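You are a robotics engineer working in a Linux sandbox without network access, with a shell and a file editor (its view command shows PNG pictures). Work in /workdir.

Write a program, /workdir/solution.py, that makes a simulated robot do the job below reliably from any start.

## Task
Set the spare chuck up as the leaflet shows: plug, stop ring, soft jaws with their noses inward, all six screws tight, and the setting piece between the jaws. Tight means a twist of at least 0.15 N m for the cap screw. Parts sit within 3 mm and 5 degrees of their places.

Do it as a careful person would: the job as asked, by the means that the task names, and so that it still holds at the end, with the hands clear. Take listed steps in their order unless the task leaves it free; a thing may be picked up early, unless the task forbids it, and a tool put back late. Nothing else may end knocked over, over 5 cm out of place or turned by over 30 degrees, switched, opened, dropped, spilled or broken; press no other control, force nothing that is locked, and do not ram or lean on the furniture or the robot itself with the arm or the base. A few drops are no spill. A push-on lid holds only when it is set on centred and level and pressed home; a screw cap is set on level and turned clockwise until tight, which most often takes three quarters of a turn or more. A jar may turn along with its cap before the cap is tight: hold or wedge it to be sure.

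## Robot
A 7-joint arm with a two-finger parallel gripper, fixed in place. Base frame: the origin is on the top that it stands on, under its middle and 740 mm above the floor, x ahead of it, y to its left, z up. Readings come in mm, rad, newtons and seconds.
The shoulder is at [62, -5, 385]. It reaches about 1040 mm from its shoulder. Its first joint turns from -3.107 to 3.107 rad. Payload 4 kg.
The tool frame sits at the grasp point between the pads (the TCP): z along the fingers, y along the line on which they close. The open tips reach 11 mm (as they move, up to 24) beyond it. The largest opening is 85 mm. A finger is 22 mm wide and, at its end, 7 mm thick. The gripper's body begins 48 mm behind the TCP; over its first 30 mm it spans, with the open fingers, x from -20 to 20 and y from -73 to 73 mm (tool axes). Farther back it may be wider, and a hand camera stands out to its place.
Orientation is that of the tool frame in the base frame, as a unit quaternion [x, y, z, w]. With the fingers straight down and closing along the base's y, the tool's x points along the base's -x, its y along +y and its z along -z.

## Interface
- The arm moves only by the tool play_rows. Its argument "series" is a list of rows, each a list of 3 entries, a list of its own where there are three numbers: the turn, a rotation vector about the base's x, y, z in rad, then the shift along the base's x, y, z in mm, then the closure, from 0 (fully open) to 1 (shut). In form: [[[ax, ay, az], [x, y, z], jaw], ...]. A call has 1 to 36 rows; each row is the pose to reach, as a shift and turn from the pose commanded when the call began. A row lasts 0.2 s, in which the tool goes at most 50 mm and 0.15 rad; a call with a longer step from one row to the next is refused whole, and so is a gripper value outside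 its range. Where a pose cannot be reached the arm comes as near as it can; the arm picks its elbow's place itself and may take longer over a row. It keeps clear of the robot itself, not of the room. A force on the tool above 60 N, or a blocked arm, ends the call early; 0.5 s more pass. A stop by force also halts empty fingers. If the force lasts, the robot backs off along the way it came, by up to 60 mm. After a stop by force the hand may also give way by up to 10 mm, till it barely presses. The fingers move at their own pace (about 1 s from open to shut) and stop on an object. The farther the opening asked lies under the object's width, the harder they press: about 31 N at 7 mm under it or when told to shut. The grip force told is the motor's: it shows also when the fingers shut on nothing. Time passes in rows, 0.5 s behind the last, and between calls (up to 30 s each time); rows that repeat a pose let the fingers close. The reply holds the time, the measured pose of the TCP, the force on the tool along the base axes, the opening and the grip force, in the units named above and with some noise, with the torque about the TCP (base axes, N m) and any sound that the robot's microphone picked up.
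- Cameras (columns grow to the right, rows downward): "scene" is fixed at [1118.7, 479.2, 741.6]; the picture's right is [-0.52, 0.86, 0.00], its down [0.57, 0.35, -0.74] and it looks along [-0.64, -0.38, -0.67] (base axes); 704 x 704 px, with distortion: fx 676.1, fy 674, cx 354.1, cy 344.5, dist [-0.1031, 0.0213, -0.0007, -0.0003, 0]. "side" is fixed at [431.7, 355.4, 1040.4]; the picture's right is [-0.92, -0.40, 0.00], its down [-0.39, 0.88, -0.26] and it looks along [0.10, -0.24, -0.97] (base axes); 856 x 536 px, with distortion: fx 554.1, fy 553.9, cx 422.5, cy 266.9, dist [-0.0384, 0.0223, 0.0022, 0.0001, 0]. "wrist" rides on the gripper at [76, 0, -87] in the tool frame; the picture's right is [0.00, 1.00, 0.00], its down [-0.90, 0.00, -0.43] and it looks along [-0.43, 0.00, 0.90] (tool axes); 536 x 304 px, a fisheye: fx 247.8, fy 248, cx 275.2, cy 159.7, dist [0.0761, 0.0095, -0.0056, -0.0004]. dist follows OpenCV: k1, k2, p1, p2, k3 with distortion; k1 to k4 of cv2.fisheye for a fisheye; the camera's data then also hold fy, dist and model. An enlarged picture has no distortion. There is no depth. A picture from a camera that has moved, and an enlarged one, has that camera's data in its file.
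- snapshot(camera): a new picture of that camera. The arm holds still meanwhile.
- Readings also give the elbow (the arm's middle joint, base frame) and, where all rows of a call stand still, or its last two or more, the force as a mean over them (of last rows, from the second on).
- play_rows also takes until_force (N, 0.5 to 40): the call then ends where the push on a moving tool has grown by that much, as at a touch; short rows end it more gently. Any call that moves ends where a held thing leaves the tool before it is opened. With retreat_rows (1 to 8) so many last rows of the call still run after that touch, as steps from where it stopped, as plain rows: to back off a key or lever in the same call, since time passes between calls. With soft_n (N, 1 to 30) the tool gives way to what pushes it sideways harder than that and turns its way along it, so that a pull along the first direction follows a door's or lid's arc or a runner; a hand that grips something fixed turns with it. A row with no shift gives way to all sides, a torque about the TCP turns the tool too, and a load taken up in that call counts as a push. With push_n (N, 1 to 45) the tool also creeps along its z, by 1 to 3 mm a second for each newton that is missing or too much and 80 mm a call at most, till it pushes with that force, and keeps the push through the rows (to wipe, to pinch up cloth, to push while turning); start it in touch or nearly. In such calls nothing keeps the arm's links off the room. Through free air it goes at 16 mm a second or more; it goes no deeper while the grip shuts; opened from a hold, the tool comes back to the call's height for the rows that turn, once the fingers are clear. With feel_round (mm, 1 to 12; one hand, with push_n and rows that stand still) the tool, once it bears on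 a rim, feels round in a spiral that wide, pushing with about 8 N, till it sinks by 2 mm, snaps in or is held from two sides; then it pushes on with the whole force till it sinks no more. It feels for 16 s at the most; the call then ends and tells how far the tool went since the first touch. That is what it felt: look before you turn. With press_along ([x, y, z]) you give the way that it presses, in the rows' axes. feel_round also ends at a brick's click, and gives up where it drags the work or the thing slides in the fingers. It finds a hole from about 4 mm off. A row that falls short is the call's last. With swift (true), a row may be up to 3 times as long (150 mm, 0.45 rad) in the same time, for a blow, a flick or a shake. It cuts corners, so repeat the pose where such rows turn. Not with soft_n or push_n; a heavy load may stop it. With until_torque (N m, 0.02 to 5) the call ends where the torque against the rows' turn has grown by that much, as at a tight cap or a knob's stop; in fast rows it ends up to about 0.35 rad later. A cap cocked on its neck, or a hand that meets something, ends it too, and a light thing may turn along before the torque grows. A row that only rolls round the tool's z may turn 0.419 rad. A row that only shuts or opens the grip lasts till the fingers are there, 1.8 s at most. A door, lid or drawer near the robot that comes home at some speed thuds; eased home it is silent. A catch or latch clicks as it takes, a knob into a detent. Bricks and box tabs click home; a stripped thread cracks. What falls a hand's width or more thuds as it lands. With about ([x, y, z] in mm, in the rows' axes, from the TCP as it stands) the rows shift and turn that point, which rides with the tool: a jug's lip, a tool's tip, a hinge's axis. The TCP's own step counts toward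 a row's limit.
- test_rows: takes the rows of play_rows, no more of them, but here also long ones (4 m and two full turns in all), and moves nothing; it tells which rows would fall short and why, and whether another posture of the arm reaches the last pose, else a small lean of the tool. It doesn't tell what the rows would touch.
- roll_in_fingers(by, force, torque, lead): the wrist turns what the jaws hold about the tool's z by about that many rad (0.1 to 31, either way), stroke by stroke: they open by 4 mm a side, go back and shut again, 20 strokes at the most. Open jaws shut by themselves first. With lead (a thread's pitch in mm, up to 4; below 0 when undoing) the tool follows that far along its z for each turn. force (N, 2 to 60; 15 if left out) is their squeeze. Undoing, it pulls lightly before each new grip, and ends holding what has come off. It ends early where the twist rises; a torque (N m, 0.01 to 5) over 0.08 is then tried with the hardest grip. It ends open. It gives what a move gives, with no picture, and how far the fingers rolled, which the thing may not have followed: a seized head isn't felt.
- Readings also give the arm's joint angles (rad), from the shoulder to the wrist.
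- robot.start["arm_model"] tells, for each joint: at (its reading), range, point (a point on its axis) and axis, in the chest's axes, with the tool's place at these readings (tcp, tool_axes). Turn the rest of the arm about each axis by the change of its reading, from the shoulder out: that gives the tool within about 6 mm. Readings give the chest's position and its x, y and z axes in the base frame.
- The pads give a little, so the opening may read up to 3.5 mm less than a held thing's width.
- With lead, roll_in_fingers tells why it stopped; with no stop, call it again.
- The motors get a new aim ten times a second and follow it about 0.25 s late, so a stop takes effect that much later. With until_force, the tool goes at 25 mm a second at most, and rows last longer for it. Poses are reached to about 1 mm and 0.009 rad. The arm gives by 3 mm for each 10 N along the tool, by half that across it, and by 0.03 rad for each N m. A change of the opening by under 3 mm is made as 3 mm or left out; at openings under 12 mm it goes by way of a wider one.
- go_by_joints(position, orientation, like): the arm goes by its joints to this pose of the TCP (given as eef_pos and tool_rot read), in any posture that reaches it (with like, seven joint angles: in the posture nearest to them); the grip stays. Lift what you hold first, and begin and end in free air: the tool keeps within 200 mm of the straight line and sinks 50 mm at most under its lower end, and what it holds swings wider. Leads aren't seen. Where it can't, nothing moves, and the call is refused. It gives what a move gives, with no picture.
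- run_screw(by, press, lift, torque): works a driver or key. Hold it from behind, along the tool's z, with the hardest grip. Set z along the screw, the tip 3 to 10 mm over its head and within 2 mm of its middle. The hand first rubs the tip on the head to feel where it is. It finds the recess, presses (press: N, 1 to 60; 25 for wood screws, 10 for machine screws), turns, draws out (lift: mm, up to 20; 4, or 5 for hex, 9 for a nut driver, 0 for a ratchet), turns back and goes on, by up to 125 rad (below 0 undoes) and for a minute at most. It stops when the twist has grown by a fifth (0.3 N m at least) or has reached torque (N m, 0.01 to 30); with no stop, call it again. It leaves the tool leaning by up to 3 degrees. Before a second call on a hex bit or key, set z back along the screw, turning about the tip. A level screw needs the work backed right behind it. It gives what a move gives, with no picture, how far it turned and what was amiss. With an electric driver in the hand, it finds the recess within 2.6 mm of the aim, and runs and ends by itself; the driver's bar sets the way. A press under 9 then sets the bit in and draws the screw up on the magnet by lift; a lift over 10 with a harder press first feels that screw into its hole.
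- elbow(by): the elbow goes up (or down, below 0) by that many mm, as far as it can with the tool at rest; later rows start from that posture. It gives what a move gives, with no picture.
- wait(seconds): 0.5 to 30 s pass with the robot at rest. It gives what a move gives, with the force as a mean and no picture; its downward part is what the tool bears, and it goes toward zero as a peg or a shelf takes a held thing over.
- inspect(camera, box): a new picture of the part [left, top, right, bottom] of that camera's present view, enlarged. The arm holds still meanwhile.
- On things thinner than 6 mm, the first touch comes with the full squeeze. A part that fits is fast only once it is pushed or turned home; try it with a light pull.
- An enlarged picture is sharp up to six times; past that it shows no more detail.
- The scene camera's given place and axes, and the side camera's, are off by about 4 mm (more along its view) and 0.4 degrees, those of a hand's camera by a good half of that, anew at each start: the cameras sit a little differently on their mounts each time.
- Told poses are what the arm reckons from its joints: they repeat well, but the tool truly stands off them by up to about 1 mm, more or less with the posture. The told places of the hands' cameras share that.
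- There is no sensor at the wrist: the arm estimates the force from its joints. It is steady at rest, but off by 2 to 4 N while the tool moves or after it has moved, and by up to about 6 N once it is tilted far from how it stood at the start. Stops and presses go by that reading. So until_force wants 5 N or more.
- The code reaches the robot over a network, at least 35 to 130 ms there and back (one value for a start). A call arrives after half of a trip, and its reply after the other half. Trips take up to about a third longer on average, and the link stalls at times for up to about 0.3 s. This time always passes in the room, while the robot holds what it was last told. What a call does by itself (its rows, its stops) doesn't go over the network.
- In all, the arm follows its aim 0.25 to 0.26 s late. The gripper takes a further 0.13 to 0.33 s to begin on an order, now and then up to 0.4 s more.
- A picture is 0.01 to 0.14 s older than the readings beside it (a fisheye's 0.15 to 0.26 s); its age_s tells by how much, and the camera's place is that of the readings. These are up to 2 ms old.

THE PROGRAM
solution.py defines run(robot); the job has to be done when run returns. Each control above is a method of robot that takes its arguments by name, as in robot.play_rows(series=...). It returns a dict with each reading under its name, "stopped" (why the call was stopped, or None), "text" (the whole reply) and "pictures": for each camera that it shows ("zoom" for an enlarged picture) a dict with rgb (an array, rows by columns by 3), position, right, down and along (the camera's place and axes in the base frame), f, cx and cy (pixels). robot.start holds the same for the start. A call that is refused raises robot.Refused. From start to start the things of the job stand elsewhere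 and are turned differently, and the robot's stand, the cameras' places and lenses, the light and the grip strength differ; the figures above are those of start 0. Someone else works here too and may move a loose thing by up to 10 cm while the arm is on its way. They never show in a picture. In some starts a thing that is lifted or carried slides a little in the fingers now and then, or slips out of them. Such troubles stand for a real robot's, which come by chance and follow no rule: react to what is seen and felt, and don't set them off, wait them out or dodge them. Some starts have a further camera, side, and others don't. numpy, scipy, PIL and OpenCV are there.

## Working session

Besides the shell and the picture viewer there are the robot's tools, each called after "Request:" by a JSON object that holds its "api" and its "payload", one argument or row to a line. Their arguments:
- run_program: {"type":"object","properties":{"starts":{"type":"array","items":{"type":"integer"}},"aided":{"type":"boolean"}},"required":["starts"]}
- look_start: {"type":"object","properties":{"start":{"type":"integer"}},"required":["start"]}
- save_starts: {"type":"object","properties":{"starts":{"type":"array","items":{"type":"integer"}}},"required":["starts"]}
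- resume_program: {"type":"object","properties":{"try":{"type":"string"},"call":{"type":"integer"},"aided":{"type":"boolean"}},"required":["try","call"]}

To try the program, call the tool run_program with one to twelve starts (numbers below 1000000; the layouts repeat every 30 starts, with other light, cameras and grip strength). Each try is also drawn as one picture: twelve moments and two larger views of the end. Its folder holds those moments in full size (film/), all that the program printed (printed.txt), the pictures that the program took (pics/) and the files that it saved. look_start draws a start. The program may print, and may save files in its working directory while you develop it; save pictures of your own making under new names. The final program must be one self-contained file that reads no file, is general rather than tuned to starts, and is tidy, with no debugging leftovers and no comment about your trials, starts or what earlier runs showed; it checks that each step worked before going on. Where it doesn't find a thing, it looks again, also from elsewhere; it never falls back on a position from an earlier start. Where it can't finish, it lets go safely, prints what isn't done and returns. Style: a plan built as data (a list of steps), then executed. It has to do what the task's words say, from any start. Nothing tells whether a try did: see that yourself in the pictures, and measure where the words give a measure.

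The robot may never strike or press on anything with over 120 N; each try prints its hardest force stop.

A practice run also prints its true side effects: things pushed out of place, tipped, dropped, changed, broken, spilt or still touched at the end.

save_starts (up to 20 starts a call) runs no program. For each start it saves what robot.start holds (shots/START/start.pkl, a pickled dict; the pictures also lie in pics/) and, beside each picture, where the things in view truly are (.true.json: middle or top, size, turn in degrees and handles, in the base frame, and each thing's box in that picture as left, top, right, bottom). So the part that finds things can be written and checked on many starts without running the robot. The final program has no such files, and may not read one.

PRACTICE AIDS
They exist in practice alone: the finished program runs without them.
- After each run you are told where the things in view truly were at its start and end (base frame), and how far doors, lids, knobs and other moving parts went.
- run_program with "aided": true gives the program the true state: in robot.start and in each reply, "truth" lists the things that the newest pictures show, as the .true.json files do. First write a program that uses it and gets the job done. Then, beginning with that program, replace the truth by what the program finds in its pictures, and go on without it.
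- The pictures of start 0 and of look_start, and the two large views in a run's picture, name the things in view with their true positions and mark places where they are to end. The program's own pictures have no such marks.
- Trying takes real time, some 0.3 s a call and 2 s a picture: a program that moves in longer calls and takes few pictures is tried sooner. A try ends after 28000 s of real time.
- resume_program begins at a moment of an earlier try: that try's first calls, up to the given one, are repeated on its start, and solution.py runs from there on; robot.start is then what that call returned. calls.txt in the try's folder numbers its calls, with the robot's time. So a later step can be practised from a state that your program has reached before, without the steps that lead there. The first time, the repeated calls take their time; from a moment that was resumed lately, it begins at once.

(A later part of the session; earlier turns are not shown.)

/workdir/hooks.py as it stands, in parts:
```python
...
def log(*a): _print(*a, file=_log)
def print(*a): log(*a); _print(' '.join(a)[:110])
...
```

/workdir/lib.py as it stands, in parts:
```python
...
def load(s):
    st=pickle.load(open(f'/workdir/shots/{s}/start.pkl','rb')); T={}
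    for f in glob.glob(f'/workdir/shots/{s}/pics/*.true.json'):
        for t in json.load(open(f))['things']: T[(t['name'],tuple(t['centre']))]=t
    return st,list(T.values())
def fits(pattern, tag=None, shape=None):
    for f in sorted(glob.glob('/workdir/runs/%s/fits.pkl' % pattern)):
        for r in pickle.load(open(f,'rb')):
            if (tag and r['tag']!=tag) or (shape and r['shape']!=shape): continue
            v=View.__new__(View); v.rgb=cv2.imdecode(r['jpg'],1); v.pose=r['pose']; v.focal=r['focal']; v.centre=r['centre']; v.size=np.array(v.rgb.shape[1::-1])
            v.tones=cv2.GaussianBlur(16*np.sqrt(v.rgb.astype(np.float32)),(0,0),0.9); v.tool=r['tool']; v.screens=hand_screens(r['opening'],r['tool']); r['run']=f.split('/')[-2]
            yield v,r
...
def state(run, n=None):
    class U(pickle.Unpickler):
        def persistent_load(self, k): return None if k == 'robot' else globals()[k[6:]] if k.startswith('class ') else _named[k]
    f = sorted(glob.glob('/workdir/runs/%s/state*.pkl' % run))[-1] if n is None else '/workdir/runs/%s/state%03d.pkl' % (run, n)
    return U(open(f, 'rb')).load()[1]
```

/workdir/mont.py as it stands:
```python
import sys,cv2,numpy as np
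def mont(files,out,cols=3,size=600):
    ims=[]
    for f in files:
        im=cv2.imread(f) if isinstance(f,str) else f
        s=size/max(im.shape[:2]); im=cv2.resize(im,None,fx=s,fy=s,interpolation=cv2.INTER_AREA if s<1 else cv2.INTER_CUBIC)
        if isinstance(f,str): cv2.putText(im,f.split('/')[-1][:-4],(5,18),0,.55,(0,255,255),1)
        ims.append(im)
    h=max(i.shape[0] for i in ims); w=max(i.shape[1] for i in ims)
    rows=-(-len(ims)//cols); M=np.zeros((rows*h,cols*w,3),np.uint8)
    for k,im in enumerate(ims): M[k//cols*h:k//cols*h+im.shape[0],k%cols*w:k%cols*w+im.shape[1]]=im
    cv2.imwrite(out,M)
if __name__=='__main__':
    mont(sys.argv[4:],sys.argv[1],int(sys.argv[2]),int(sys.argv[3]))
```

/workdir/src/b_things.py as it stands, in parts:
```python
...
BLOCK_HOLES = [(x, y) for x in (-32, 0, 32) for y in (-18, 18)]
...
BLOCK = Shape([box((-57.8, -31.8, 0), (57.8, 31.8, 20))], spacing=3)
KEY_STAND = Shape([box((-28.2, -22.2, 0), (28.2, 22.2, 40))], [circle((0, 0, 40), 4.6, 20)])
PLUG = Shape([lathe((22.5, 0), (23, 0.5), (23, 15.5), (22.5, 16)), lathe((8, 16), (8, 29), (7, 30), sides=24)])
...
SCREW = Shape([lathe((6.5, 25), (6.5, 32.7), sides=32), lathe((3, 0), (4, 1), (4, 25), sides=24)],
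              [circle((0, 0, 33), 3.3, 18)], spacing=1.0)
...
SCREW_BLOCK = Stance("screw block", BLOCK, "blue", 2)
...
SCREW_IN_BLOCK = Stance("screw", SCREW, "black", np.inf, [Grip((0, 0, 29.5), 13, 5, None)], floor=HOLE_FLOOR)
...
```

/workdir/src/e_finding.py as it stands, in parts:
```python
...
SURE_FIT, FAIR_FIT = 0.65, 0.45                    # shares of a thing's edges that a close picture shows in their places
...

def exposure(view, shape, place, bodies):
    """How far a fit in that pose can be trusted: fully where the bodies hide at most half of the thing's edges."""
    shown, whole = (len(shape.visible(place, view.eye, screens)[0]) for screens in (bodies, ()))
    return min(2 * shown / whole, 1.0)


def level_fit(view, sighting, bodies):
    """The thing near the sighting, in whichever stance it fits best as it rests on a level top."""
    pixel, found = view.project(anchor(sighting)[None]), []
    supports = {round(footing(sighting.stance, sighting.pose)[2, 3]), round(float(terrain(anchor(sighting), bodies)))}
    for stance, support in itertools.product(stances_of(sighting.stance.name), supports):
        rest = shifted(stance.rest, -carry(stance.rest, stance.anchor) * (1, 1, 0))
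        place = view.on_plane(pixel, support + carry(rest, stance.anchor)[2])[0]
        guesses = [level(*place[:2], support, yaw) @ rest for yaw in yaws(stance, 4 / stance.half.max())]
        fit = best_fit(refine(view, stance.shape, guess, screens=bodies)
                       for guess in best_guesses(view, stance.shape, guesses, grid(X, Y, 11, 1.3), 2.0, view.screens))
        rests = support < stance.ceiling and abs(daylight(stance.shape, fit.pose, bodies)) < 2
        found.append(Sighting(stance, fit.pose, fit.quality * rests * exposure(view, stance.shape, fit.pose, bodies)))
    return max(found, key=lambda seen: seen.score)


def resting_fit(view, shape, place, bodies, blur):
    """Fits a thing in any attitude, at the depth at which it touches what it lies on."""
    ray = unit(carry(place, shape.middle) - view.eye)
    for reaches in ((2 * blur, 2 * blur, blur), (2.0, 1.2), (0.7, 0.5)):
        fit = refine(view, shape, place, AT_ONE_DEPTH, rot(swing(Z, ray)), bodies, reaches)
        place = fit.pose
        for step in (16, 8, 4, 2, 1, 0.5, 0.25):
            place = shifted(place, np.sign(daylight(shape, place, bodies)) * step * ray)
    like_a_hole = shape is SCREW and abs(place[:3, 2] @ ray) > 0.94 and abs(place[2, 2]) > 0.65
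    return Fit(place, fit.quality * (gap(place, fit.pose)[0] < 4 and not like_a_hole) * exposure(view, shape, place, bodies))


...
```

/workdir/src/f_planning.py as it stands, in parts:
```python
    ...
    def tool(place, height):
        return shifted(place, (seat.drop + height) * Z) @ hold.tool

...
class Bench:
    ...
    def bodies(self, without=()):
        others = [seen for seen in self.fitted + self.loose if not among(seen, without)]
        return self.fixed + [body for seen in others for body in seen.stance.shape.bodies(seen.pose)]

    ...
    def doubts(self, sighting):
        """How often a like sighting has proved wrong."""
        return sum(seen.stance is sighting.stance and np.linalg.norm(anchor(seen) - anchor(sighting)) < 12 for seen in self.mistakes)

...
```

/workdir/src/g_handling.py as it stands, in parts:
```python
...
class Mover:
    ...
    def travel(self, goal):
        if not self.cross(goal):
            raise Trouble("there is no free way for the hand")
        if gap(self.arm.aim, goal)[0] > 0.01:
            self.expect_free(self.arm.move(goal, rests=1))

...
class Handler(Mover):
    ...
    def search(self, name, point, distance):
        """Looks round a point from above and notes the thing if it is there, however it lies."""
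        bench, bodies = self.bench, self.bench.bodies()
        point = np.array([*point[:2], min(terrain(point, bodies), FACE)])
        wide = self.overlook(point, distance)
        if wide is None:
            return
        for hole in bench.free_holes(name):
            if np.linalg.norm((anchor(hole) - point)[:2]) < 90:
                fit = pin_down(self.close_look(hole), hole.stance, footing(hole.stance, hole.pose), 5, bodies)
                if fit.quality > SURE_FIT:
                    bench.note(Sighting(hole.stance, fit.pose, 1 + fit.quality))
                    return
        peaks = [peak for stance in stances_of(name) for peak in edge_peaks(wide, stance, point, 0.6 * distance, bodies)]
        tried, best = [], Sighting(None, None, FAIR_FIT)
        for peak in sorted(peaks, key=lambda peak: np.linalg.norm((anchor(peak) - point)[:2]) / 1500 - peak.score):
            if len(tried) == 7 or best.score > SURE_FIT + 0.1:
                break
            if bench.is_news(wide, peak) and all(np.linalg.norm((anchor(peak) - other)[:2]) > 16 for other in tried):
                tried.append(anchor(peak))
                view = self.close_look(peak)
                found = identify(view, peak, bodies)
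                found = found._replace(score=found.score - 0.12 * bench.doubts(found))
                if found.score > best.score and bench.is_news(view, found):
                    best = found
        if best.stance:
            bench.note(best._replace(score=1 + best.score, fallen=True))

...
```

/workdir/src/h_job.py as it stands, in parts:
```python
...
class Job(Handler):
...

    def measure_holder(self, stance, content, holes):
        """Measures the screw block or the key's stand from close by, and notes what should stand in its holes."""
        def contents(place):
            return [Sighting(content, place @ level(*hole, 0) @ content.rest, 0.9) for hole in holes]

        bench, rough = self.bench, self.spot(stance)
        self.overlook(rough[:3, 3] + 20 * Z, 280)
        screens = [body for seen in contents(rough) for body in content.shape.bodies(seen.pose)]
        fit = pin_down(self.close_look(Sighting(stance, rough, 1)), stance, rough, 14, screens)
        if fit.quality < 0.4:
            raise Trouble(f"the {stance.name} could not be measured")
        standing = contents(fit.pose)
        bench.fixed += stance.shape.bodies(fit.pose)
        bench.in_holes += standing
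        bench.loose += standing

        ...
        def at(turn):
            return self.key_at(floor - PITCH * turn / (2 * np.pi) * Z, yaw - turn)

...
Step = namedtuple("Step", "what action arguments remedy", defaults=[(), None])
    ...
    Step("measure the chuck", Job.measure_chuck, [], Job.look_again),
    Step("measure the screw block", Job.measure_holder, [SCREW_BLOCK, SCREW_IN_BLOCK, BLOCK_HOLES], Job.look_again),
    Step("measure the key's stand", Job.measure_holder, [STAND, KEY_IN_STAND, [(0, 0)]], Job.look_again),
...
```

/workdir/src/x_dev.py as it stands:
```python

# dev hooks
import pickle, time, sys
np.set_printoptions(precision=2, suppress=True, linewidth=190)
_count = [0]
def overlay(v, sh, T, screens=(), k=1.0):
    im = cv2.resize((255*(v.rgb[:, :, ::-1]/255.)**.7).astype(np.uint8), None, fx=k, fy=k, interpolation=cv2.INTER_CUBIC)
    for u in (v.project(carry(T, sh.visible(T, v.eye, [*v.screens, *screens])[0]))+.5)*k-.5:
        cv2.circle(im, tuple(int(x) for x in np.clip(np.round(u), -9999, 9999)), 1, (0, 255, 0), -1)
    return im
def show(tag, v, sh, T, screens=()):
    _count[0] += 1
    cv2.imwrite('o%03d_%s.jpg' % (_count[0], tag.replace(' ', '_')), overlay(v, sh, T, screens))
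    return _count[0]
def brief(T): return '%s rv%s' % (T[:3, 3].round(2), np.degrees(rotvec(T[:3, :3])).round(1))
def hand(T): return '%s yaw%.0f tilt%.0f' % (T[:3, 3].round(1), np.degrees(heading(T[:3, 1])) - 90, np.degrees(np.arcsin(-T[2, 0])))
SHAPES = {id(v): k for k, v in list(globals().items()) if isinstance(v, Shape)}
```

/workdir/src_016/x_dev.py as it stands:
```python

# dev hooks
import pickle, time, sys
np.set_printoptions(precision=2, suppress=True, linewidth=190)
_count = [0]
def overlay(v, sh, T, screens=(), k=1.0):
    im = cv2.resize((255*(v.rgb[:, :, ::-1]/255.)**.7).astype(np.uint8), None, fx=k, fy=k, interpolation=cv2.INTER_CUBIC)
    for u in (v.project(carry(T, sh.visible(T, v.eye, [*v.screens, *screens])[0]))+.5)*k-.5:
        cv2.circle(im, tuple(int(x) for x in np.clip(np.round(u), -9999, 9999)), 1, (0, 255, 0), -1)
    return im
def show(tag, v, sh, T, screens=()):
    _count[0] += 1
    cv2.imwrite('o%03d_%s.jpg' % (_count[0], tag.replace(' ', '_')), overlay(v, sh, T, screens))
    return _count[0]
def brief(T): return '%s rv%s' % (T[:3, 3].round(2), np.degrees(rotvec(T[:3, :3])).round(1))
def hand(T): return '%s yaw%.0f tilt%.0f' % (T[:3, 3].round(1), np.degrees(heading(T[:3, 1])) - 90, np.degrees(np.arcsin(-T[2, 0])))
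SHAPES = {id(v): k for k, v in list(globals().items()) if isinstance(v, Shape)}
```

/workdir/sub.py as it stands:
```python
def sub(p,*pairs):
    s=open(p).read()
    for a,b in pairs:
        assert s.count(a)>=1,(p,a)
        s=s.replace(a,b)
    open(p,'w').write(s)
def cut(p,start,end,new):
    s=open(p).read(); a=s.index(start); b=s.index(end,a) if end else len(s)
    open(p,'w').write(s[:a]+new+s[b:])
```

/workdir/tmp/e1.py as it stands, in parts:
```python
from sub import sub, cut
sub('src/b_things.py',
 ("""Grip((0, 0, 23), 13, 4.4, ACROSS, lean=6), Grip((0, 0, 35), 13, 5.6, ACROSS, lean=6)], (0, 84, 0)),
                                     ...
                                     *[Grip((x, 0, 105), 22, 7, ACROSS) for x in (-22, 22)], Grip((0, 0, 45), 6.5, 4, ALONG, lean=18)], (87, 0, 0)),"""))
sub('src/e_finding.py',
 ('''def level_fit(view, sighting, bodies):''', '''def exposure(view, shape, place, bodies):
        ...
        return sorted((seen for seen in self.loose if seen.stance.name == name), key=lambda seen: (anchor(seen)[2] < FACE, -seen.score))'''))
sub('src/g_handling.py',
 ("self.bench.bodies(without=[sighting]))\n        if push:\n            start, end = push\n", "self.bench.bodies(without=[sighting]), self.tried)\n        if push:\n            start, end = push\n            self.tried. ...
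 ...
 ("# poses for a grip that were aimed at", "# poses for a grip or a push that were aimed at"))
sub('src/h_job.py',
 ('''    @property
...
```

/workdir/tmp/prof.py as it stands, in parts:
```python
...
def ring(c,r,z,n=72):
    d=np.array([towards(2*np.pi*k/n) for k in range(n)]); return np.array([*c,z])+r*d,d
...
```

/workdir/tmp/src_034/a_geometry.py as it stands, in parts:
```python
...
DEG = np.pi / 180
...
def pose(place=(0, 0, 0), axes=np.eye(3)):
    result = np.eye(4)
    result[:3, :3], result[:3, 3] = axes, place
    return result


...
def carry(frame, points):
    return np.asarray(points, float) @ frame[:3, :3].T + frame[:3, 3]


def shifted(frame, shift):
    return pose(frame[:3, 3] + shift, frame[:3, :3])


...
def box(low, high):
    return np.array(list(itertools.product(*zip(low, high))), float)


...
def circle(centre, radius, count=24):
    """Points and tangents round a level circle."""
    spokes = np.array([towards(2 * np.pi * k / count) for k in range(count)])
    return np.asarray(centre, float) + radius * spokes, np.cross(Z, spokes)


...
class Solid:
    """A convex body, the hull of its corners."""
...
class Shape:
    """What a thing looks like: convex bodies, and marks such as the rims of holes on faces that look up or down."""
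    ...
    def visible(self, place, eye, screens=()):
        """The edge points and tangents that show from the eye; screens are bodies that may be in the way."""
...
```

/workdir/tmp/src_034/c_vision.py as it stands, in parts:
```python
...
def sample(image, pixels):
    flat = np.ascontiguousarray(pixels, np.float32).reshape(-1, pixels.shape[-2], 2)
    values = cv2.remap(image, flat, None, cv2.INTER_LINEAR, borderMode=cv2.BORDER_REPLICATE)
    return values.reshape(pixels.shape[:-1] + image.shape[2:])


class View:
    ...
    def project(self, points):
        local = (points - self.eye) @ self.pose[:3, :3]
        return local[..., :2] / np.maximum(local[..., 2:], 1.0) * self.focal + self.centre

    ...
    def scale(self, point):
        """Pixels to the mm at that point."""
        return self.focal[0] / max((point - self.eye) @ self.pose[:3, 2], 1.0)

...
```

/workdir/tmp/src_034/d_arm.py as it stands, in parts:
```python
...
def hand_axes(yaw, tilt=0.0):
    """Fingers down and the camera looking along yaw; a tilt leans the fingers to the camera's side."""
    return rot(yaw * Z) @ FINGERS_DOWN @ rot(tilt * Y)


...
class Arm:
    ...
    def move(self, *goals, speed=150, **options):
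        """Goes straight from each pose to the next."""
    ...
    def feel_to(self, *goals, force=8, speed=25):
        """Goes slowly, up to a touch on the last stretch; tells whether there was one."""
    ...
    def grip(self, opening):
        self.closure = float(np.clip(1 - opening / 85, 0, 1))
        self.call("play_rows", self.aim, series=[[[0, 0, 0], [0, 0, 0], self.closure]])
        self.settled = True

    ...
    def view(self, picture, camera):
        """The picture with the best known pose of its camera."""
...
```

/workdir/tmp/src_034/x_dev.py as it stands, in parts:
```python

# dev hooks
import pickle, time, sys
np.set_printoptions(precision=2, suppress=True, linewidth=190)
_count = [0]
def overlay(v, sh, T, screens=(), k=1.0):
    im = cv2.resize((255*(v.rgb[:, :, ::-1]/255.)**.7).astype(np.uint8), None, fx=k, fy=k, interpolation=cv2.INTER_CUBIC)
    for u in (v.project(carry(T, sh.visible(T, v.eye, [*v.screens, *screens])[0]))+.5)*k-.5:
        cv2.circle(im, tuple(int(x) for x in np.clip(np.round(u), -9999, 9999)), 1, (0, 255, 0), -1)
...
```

View /workdir/tmp/m.jpg

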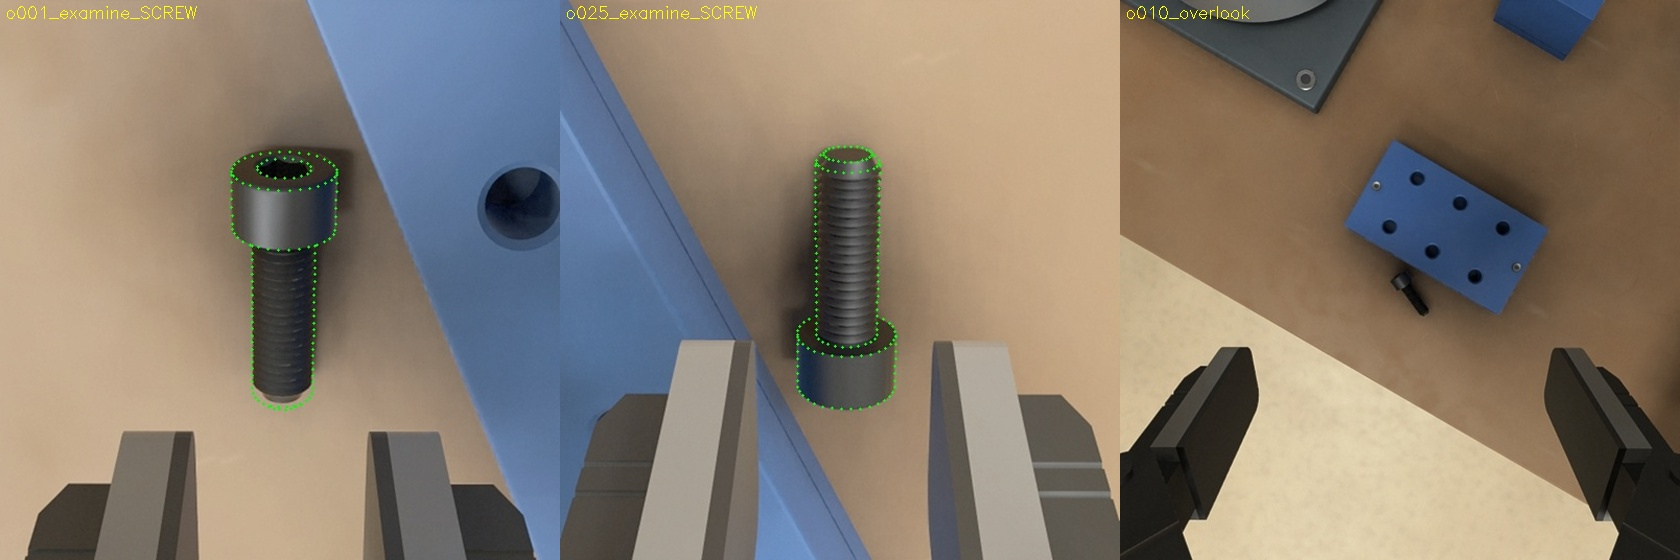

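```bash
cd /workdir/runs; for d in *_start20 *_start50 *_start80 *_start110; do [ -f $d/log.txt ] && echo $d && grep -A7 "plan TOPPLED9" $d/log.txt | grep "plan\|play" | head -5 | cut -c1-150; done; cd /workdir; python3 - <<'EOF' 2>/dev/null
exec(open('/workdir/lib.py').read())
for v,r in fits('035_start200','examine'):
    if r['n']>240:
        img=v.rgb[...,::-1].copy(); print(img.shape, v.eye)
        job=state('034_start200',222); 
        for b in job.bench.fixed:
            c=b.corners
            if abs(c[:,2].max()-20)<0.5: 
                print(c.round(1))
                for z,col in ((0,(0,0,255)),(6,(0,255,255)),(14,(0,255,0)),(20,(255,0,255))):
                    for x in range(250,362,3):
                        p=v.project(np.array([x,c[:,1].max()-0.15,z])).round().astype(int); cv2.circle(img,tuple(map(int,p)),1,col,-1)
        cv2.imwrite('tmp/m.jpg',cv2.resize(img,None,fx=1.3,fy=1.3)); break
EOF
```

```text
020_start20
  plan TOPPLED9 None cpu0.1
  plan SCREW_IN_BLOCK w13 [305.   95.9  54.9] yaw-166 tilt-0 -> SCREW_IN_BLOCK [585.  26.  79.] drop7 cpu0.3
    #150 t238.4 play1 [304.8  96.1  99.4] yaw-166 tilt-0 e[-0.2  0.2 -0.5] F[-0.8, -0.8, -0.2] Mz0.04 w22.4 q3,7[-0.  -0.3]  
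  plan SCREW_IN_BLOCK w13 [305.7  97.2  54.9] yaw-165 tilt-0 -> SCREW_IN_BLOCK [585.  26.  79.] drop7 cpu0.1
    #152 t241.2 play10 [305.3  97.3  55.1] yaw-165 tilt-0 e[-0.4  0.1  0.2] F[-0.3, -0.9, -0.7] Mz0.18 w22.4 q3,7[ 0.  -0.3]  
021_start20
  plan TOPPLED9 w13 [347.2  47.   28.6] yaw-228 tilt-30 -> TOPPLED11 [701.  31.   0.] drop0 cpu0.8
    #131 t211.0 play1 [332.7  63.3  67.5] yaw-228 tilt-30 e[ 0.5 -0.5 -0. ] F[-2.3, 0.7, -0.6] Mz0.12 w22.4 q3,7[-0.  -0.6]  
  plan TOPPLED9 w13 [346.   46.6  28.6] yaw-228 tilt-30 -> TOPPLED11 [701.  31.   0.] drop0 cpu0.9
    #133 t216.1 play10 [345.9  46.9  28. ] yaw-228 tilt-30 e[-0.1  0.3 -0.6] F[-1.5, -0.1, -1.3] Mz0.16 w22.4 q3,7[-0.  -0.7]  
    #134 t217.2 play1 [345.9  47.   28.1] yaw-228 tilt-30 e[-0.1  0.4 -0.5] F[-1.6, -0.1, -0.9] Mz0.16 w12.9 q3,7[-0.  -0.7]  
(536, 536, 3) [221.   196.96 150.67]
[[246.8  82.6   0. ]
 [246.8  82.6  20. ]
 [246.5 146.2   0. ]
 [246.5 146.2  20. ]
 [362.4  83.2  -0. ]
 [362.4  83.2  20. ]
 [362.1 146.8  -0. ]
 [362.1 146.8  20. ]]
```

View /workdir/tmp/m.jpg

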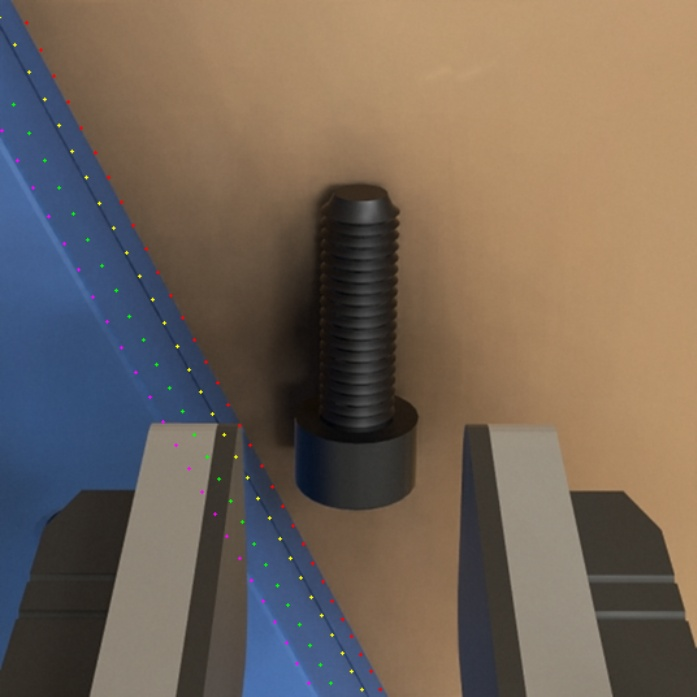

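```bash
cd /workdir; cat build.sh; cat > tmp/probe.py <<'EOF'
def probe(job):
    _job[0]=job; arm=job.arm; arm.grip(0)
    job.travel(pose((265,160,80),hand_axes(180*DEG)))
    for x,y in ((265,156),(265,160),(265,164),(265,170),(265,180),(265,195),(345,156),(345,160),(345,166),(345,180),(228,130),(233,130),(240,180),(300,60),(300,72),(380,115),(375,115)):
        top=pose((x,y,62),hand_axes(180*DEG)); arm.move(shifted(arm.aim,(62-arm.aim[2,3])*Z),top,rests=1)
        t=arm.feel_to(pose((x,y,26),hand_axes(180*DEG)))
        _print((x,y),t,'tip %.1f'%(arm.tool[2,3]-24.2),arm.reading['force'],arm.reading['moment'],arm.joints.round(2))
    arm.move(shifted(arm.aim,60*Z))
PLAN=[Step("put in screw 6",probe)]
EOF
./build.sh dev "RESUME=('034_start200',222)" tmp/probe.py
```

```text
#!/bin/bash
# usage: build.sh dev ["SKIP=(...)"] | final
cd /workdir
case $1 in
 dev) (cat src/[a-w]_*.py src/x_dev.py; echo "$2"; cat hooks.py $3) > solution.py;;
 final) cat src/[a-w]_*.py > solution.py;;
esac
python3 -m py_compile solution.py && wc -l solution.py
2178 solution.py
```

Request:
{"api": "resume_program", "payload": {
  "try": "034_start200",
  "call": 222
}}

```text
start 200: the program ran to its end; ended at 450 s after 38 calls; force stops 0; side effects: none; picture: runs/036_start200/film.png
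truly, at the start (base frame, mm): bore plug middle [850.0, 143.0, 15.0], turned -3.0 degrees; stop ring middle [877.0, 7.0, 8.0], turned -20.0 degrees; setting piece middle [193.0, -91.0, 20.0], turned 3.0 degrees; soft jaw middle [614.0, 150.0, 14.0], turned 40.0 degrees; soft jaw middle [712.0, 25.0, 14.0], turned -180.0 degrees; soft jaw middle [703.0, -61.0, 14.0], turned -56.0 degrees; cap screw middle [337.0, 133.0, 23.0], turned 0.0 degrees; cap screw middle [302.0, 164.0, 5.0], turned 93.0 degrees; cap screw middle [273.0, 133.0, 23.0], turned 0.0 degrees; cap screw middle [337.0, 97.0, 23.0], turned 0.0 degrees; cap screw middle [305.0, 97.0, 23.0], turned 0.0 degrees; cap screw middle [273.0, 97.0, 23.0], turned 0.0 degrees
truly, at the end (base frame, mm): bore plug middle [520.0, -10.0, 69.0], turned -9.0 degrees; stop ring middle [520.0, -10.0, 78.0], turned 172.0 degrees; setting piece middle [193.0, -91.0, 20.0], turned 3.0 degrees; soft jaw middle [470.0, 19.0, 93.0], turned 150.0 degrees; soft jaw middle [570.0, 19.0, 93.0], turned 30.0 degrees; soft jaw middle [520.0, -68.0, 93.0], turned -90.0 degrees; cap screw middle [520.0, -56.0, 95.0], turned -4.0 degrees; cap screw middle [302.0, 164.0, 5.0], turned 93.0 degrees; cap screw middle [584.0, 27.0, 95.0], turned -4.0 degrees; cap screw middle [456.0, 27.0, 95.0], turned -15.0 degrees; cap screw middle [480.0, 13.0, 95.0], turned 0.0 degrees; cap screw middle [560.0, 13.0, 95.0], turned -16.0 degrees; t-handle hex key middle [320.0, -50.0, 64.0], turned 180.0 degrees
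(265, 156) True tip 13.9 [-1.8, -0.8, 0.1] [0.33, -0.17, 0.11] [ 0.64  0.87  0.    2.48  0.   -0.21 -0.65]
(265, 160) False tip 1.3 [-1.3, -0.4, -0.9] [0.23, -0.02, 0.12] [ 0.65  0.92 -0.    2.46 -0.01 -0.24 -0.64]
(265, 164) False tip 1.8 [-0.9, 0.0, -0.7] [0.13, -0.01, 0.13] [ 0.66  0.92 -0.01  2.45 -0.02 -0.23 -0.64]
(265, 170) False tip 2.1 [-3.8, -0.7, -0.2] [0.3, -0.59, 0.11] [ 0.68  0.91 -0.01  2.44 -0.04 -0.21 -0.64]
(265, 180) False tip 1.2 [-1.3, 0.3, 1.5] [0.15, 0.12, 0.17] [ 0.7   0.91 -0.02  2.42 -0.07 -0.19 -0.65]
(265, 195) False tip 1.8 [-1.4, 1.1, 0.8] [0.0, -0.1, 0.14] [ 0.74  0.9  -0.02  2.39 -0.1  -0.15 -0.66]
(345, 156) True tip 14.1 [0.4, 0.2, 0.4] [0.18, 0.28, 0.19] [ 0.49  0.85 -0.    2.26  0.02  0.03 -0.51]
(345, 160) False tip 1.4 [-0.9, -0.8, 0.3] [0.23, 0.04, 0.15] [ 0.5   0.89 -0.    2.25  0.01 -0.   -0.51]
(345, 166) False tip 1.5 [-2.2, -0.5, -0.4] [0.26, -0.23, 0.21] [ 0.52  0.89 -0.    2.24 -0.    0.01 -0.52]
(345, 180) False tip 1.7 [-1.3, -1.0, -0.3] [0.26, -0.09, 0.22] [ 0.56  0.89 -0.    2.22 -0.03  0.03 -0.53]
(228, 130) True tip 19.9 [-1.1, -0.3, 1.0] [0.23, -0.13, 0.12] [ 0.6   0.86 -0.02  2.52 -0.06 -0.25 -0.56]
(233, 130) True tip 20.0 [-1.3, 1.6, 0.7] [-0.2, -0.28, 0.0] [ 0.58  0.87 -0.04  2.53 -0.13 -0.25 -0.49]
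(240, 180) False tip 1.2 [-1.6, -0.8, -0.5] [0.3, -0.09, 0.12] [ 0.73  0.93 -0.07  2.48 -0.22 -0.26 -0.56]
(300, 60) False tip 2.1 [-3.1, -0.1, -0.4] [0.03, -0.34, 0.08] [ 0.21  0.93 -0.04  2.5  -0.13 -0.28 -0.11]
(300, 72) True tip 5.6 [-2.1, -4.3, 1.1] [0.25, -0.23, -0.11] [ 0.25  0.91 -0.04  2.49 -0.15 -0.26 -0.13]
(380, 115) False tip 2.6 [-1.1, 0.5, 0.7] [0.14, 0.01, 0.2] [ 0.36  0.89  0.01  2.21 -0.19  0.05 -0.15]
(375, 115) False tip 2.2 [-1.2, 0.1, 0.5] [-0.06, -0.08, 0.12] [ 0.36  0.89  0.01  2.23 -0.2   0.03 -0.16]
The chuck is set up.
```

```bash
cd /workdir; cat > tmp/t4.py <<'EOF'
exec(open('/workdir/lib.py').read())
out=[]
for pat in ('02[0-9]_*','03[0-9]_*'):
  for v,r in fits(pat,None,'SCREW'):
    if r['tag'] not in ('level_fit','leaning_fit') or r['fit'][1]<0.45: continue
    place=r['fit'][0]; bodies=[Solid(b) for b in r['bodies']]
    ex=exposure(v,SCREW,place,bodies)
    if r['fit'][1]*ex<0.45: continue
    if out and out[-1]['run']==r['run'] and out[-1]['n']==r['n']:
        if out[-1]['q']+0.1>=r['fit'][1]*ex: continue
        out.pop()
    pts,tan=SCREW.visible(place,v.eye,[*v.screens,*bodies])
    m=np.zeros(v.rgb.shape[:2],np.uint8)
    for b in SCREW.bodies(place): cv2.fillConvexPoly(m,cv2.convexHull(v.project(b.corners).round().astype(np.int32)),1)
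    s=v.scale(place[:3,3]); k=lambda mm: np.ones((1+2*int(mm*s),)*2,np.uint8)
    inner=cv2.erode(m,k(0.5))>0; ring=(cv2.dilate(m,k(2.5))>0)&~(cv2.dilate(m,k(0.7))>0)
    g=v.rgb.astype(np.float32).mean(axis=2)
    if inner.sum()<10 or ring.sum()<10: continue
    img=v.rgb[...,::-1].copy()
    for p in v.project(carry(place,pts))[::3].round().astype(int): cv2.circle(img,tuple(map(int,p)),1,(0,255,0),-1)
    c=v.project(carry(place,SCREW.middle)); h=int(26*s)
    crop=cv2.resize(cv2.getRectSubPix(img,(2*h,2*h),tuple(map(float,c))),(130,130),interpolation=cv2.INTER_AREA)
    out.append(dict(run=r['run'],n=r['n'],q=r['fit'][1]*ex,crop=crop,med=np.median(g[inner]),p75=np.percentile(g[inner],75),ring=np.median(g[ring]),ring25=np.percentile(g[ring],25),place=place))
pickle.dump(out,open('tmp/screwfits.pkl','wb')); print(len(out), np.histogram([o['q'] for o in out],np.arange(.45,1.01,.05))[0])
EOF
timeout 550 python3 tmp/t4.py 2>&1 | tail -3
cat > tmp/t5.py <<'EOF'
import pickle,cv2,numpy as np
o=pickle.load(open('/workdir/tmp/screwfits.pkl','rb'))
u=[]
for x in o:
    if x['q']<0.75 and not any(y['run']==x['run'] and np.linalg.norm((y['place']-x['place'])[:3,3])<6 for y in u): u.append(x)
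u.sort(key=lambda x:x['med']/x['ring']); print(len(u))
u=u[::max(1,round(len(u)/120+.49))]
W=13; rows=[]
for x in u:
    cv2.putText(x['crop'],'%.2f q%.2f %d'%(x['med']/x['ring'],x['q'],x['med']),(1,11),0,0.4,(0,255,255),1)
cs=[x['crop'] for x in u]+[np.zeros((130,130,3),np.uint8)]*(-len(u)%W)
cv2.imwrite('/workdir/tmp/m.jpg',np.vstack([np.hstack(cs[i:i+W]) for i in range(0,len(cs),W)]),[1,92])
EOF
python3 tmp/t5.py
```

```text
642 [148  94  49  40  58  49  76  89  27  10   2]
315
```

View /workdir/tmp/m.jpg

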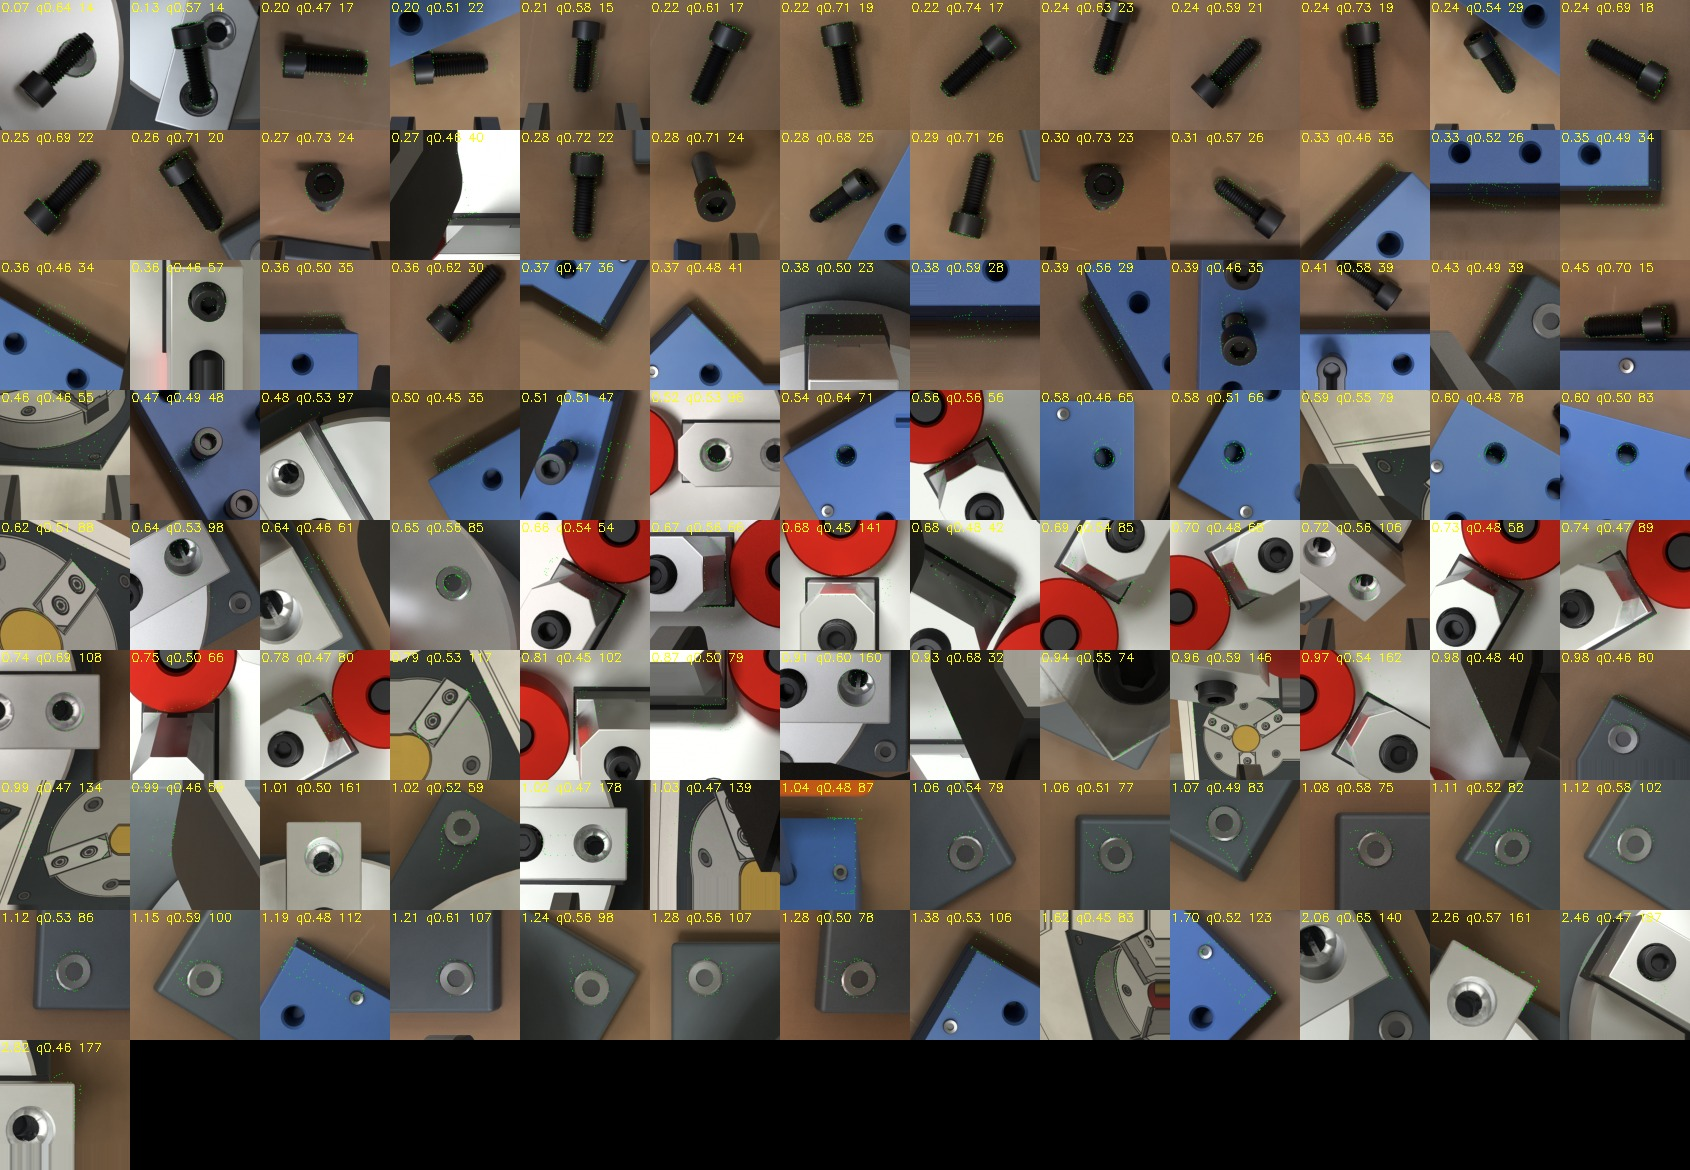

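```bash
cd /workdir; sed -i "s/ring25=np.percentile(g\[ring\],25),/ring25=np.percentile(g[ring],25),tint=np.median(np.log((v.rgb[inner][:,0]+4.)\/(v.rgb[inner][:,2]+4.))),tex=np.std(np.log(cv2.GaussianBlur(g,(0,0),1)[inner]+4)),/" tmp/t4.py; timeout 550 python3 tmp/t4.py 2>&1 | tail -1; cat > tmp/t5.py <<'EOF'
import pickle,cv2,numpy as np
o=pickle.load(open('/workdir/tmp/screwfits.pkl','rb'))
t=[x for x in o if x['q']>=0.75]
for k,f in (('ratio',lambda x:x['med']/x['ring']),('med',lambda x:x['med']),('tint',lambda x:x['tint']),('tex',lambda x:x['tex'])):
    print(k,np.percentile([f(x) for x in t],[0,1,5,25,50,75,95,99,100]).round(2))
u=[]
for x in o:
    r=x['med']/x['ring']
    if ((x['q']<0.75 and .3<r<.62) or (x['q']>=.75 and r>.42)) and not any(y['run']==x['run'] and np.linalg.norm((y['place']-x['place'])[:3,3])<6 for y in u): u.append(x)
u.sort(key=lambda x:abs(x['tint'])); print(len(u))
u=u[:104]
W=13; rows=[]
for x in u:
    cv2.putText(x['crop'],'%.2f q%.2f'%(x['med']/x['ring'],x['q']),(1,11),0,0.42,(0,255,255),1)
    cv2.putText(x['crop'],'t%.2f x%.2f'%(x['tint'],x['tex']),(1,125),0,0.42,(0,255,255),1)
cs=[x['crop'] for x in u]+[np.zeros((130,130,3),np.uint8)]*(-len(u)%W)
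cv2.imwrite('/workdir/tmp/m.jpg',np.vstack([np.hstack(cs[i:i+W]) for i in range(0,len(cs),W)]),[1,92])
EOF
python3 tmp/t5.py
```

```text
642 [148  94  49  40  58  49  76  89  27  10   2]
ratio [0.09 0.19 0.22 0.25 0.28 0.41 1.35 1.45 1.48]
med [ 14.67  15.67  18.    22.58  25.67  33.08 112.5  130.43 145.  ]
tint [-0.28 -0.25 -0.08  0.    0.02  0.08  0.2   0.28  0.3 ]
tex [0.13 0.18 0.22 0.43 0.51 0.58 0.68 0.76 0.85]
132
```

View /workdir/tmp/m.jpg

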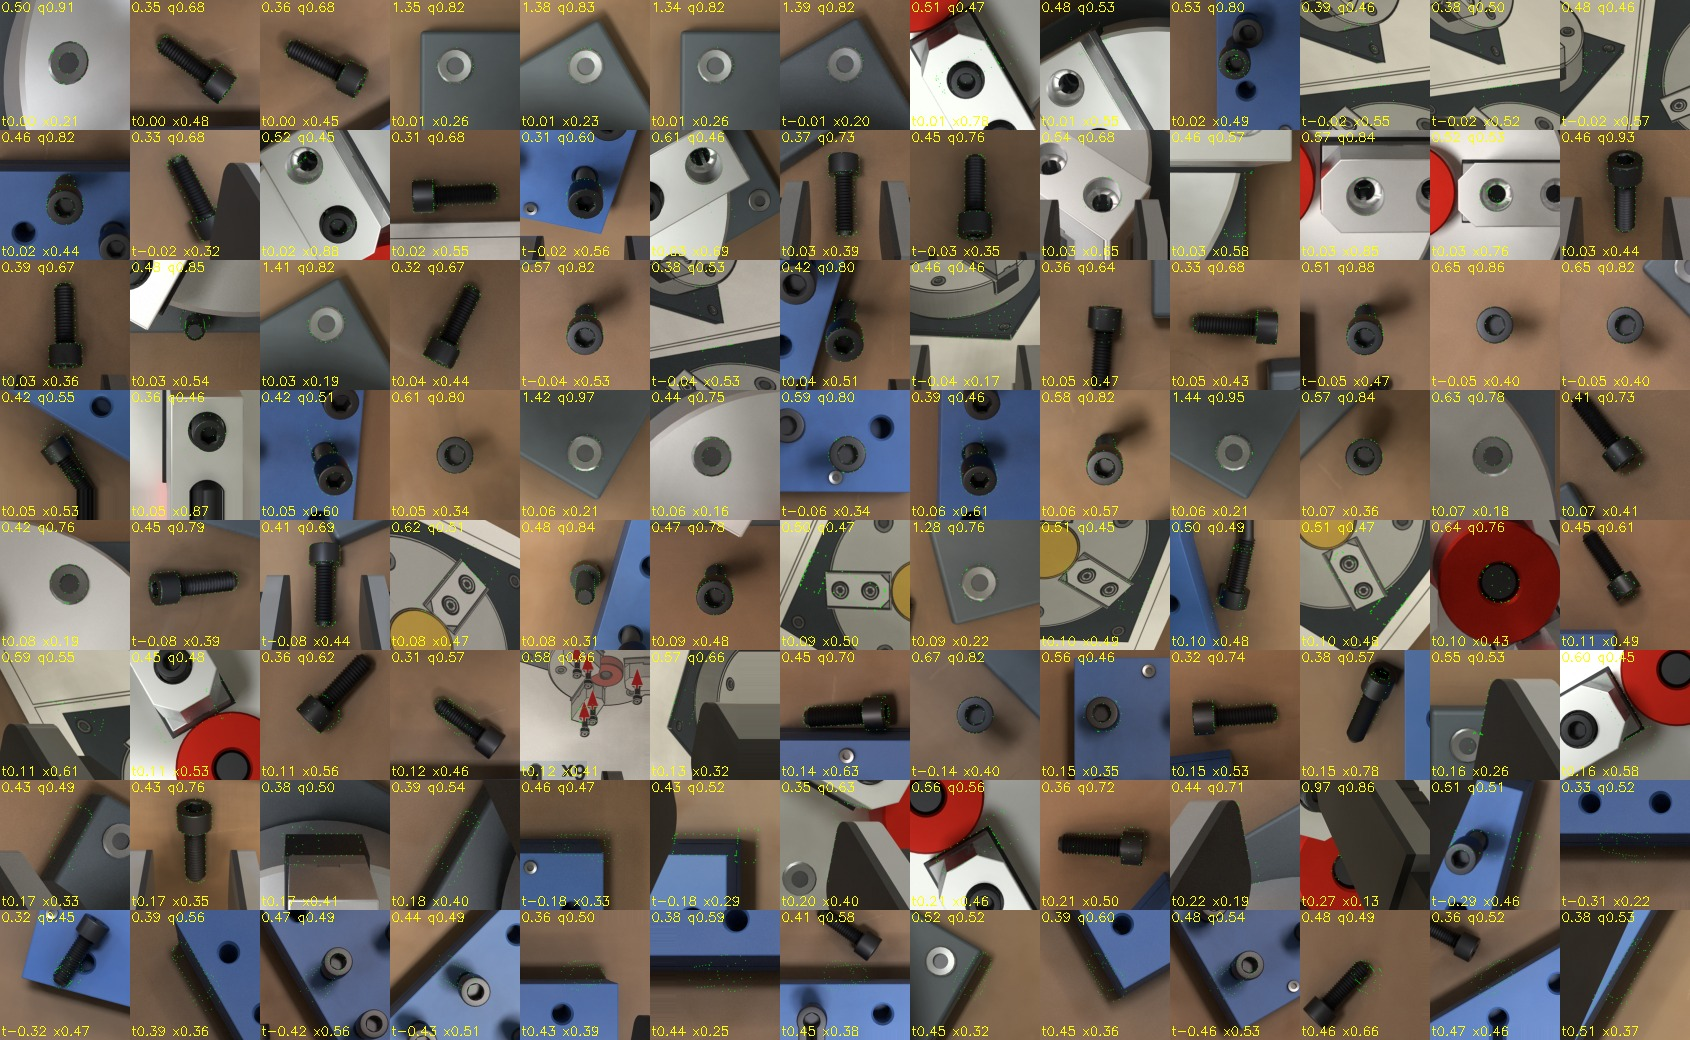

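```bash
cd /workdir; cat > tmp/e3.py <<'EOF'
from sub import sub, cut
cut('src/e_finding.py','def exposure(','def level_fit(','''def plausibility(view, shape, place, bodies):
    """How far a fit in that pose can be trusted: half of the thing has to show, and a screw is black against what it lies on."""
    shown = shape.visible(place, view.eye, bodies)[0]
    trust = min(2 * len(shown) / len(shape.visible(place, view.eye)[0]), 1.0)
    if shape is not SCREW or not trust:
        return trust
    inside, outside = (np.median(sample(view.rgb, view.project(carry(place, shown * (spread, spread, 1)))).reshape(-1, 3), axis=0) + 4.0
                       for spread in (0.6, 1.5))
    too_light = inside.mean() / outside.mean() - (0.8 if abs(place[2, 2]) > 0.7 else 0.55)
    too_coloured = abs(np.log(inside[0] / inside[2])) - 0.3
    return trust * np.clip(1 - 2 * max(too_light, too_coloured), 0, 1)


''')
sub('src/e_finding.py',("rests * exposure(view","rests * plausibility(view"),("like_a_hole) * exposure(view","like_a_hole) * plausibility(view"))
sub('src/g_handling.py',("found.score - 0.12 * bench.doubts(found))","found.score - 0.12 * bench.doubts(found) * (found.score < SURE_FIT + 0.1))"))
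sub('src/b_things.py',("KEY_STAND = Shape(","BLOCK_MARGIN = Solid(box((-46, -35.8, 0), (46, 35.8, 14)))     # the fingers need this much room along the block's foot\nKEY_STAND = Shape("))
sub('src/h_job.py',("        bench.fixed += stance.shape.bodies(fit.pose)\n","        bench.fixed += stance.shape.bodies(fit.pose) + [margin.at(fit.pose) for margin in margins]\n"),
 ("def measure_holder(self, stance, content, holes):","def measure_holder(self, stance, content, holes, *margins):"),
 ("[SCREW_BLOCK, SCREW_IN_BLOCK, BLOCK_HOLES]","[SCREW_BLOCK, SCREW_IN_BLOCK, BLOCK_HOLES, BLOCK_MARGIN]"))
EOF
PYTHONPATH=$PYTHONPATH:/workdir python3 tmp/e3.py; grep -n "def sample" -A8 src/*.py | cut -c1-170; grep -n "^class Solid" -A42 src/a_geometry.py
cat > tmp/t6.py <<'EOF'
exec(open('/workdir/lib.py').read())
o=pickle.load(open('tmp/screwfits.pkl','rb')); idx={(x['run'],x['n']):x for x in o}
for pat in ('02[0-9]_*','03[0-5]_*'):
  for v,r in fits(pat,None,'SCREW'):
    x=idx.get((r['run'],r['n']))
    if x and r['tag'] in ('level_fit','leaning_fit') and np.allclose(x['place'],r['fit'][0]):
        x['new']=r['fit'][1]*plausibility(v,SCREW,x['place'],[Solid(b) for b in r['bodies']])
u=[]
for x in o:
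    if 'new' in x and not any(y['run']==x['run'] and np.linalg.norm((y['place']-x['place'])[:3,3])<6 for y in u): u.append(x)
print(len(u),sum(x['new']>0.45 for x in u))
a=[x for x in u if x['new']<x['q']-0.02 and x['med']/x['ring']<0.7 and x['q']>0.58]; b=[x for x in u if x['new']>0.45 and x['q']<0.66 and x['med']/x['ring']>0.33]
print(len(a),len(b)); W=13; blank=[np.zeros((130,130,3),np.uint8)]
for x in a+b: cv2.putText(x['crop'],'%.2f>%.2f'%(x['q'],x['new']),(1,11),0,0.42,(0,255,255),1)
cs=[x['crop'] for x in a[:39]]; cs+=blank*(-len(cs)%W); cs+=[x['crop'] for x in b[:52]]; cs+=blank*(-len(cs)%W)
cv2.imwrite('/workdir/tmp/m.jpg',np.vstack([np.hstack(cs[i:i+W]) for i in range(0,len(cs),W)]),[1,92])
EOF
timeout 550 python3 tmp/t6.py
```

```text
src/c_vision.py:17:def sample(image, pixels):
src/c_vision.py-18-    flat = np.ascontiguousarray(pixels, np.float32).reshape(-1, pixels.shape[-2], 2)
src/c_vision.py-19-    values = cv2.remap(image, flat, None, cv2.INTER_LINEAR, borderMode=cv2.BORDER_REPLICATE)
src/c_vision.py-20-    return values.reshape(pixels.shape[:-1] + image.shape[2:])
src/c_vision.py-21-
src/c_vision.py-22-
src/c_vision.py-23-class View:
src/c_vision.py-24-    """A picture without distortion, with the pose of its camera and the parts of the hand that hide things in it."""
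src/c_vision.py-25-
135:class Solid:
136-    """A convex body, the hull of its corners."""
137-
138-    def __init__(self, corners, planes=None):
139-        self.corners = np.asarray(corners, float)
140-        self.planes = np.unique(ConvexHull(self.corners).equations.round(4), axis=0) if planes is None else planes
141-        self.low, self.high = self.corners.min(axis=0), self.corners.max(axis=0)
142-
143-    def at(self, frame):
144-        return Solid(carry(frame, self.corners), self.planes @ inverse(frame))
145-
146-    def clearance(self, points):
147-        """A lower bound for each point's distance from the body, below zero inside it."""
148-        return (points @ self.planes[:, :3].T + self.planes[:, 3]).max(axis=-1)
149-
150-    def height(self, points):
151-        """How high the body reaches over each point; 0 where it does not stand."""
152-        roof = self.planes[self.planes[:, 2] > 0.01]
153-        top = (-(points[:, :2] @ roof[:, :2].T + roof[:, 3]) / roof[:, 2]).min(axis=1)
154-        return np.where(self.clearance(np.c_[points[:, :2], top]) < 0.05, top, 0)
155-
156-    def hides(self, points, eye):
157-        """Which of the points lie behind the body, as seen from the eye."""
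158-        heights = points @ self.planes[:, :3].T + self.planes[:, 3] + 0.15
159-        slopes = (eye - points) @ self.planes[:, :3].T
160-        crossing = -heights / np.where(np.abs(slopes) < 1e-9, 1e-9, slopes)
161-        enters = np.where(slopes < 0, crossing, 0).max(axis=1)
162-        leaves = np.where(slopes >= 0, crossing, 1).min(axis=1)
163-        return np.maximum(enters, 0) < leaves
164-
165-    def edges(self, spacing):
166-        """Points along the edges, their tangents and the normals of the two faces that meet there."""
167-        hull, found = ConvexHull(self.corners), []
168-        for face, neighbours in enumerate(hull.neighbors):
169-            for corner, other in enumerate(neighbours):
170-                normals = hull.equations[[face, other], :3]
171-                if face < other and normals[0] @ normals[1] < 0.9999:
172-                    points, tangents = line(*hull.points[np.delete(hull.simplices[face], corner)], spacing)
173-                    found.append(np.hstack([points, tangents, np.tile(normals.ravel(), (len(points), 1))]))
174-        return np.vstack(found)
175-
176-
177-def unhidden(points, eye, screens):
380 184
27 47
```

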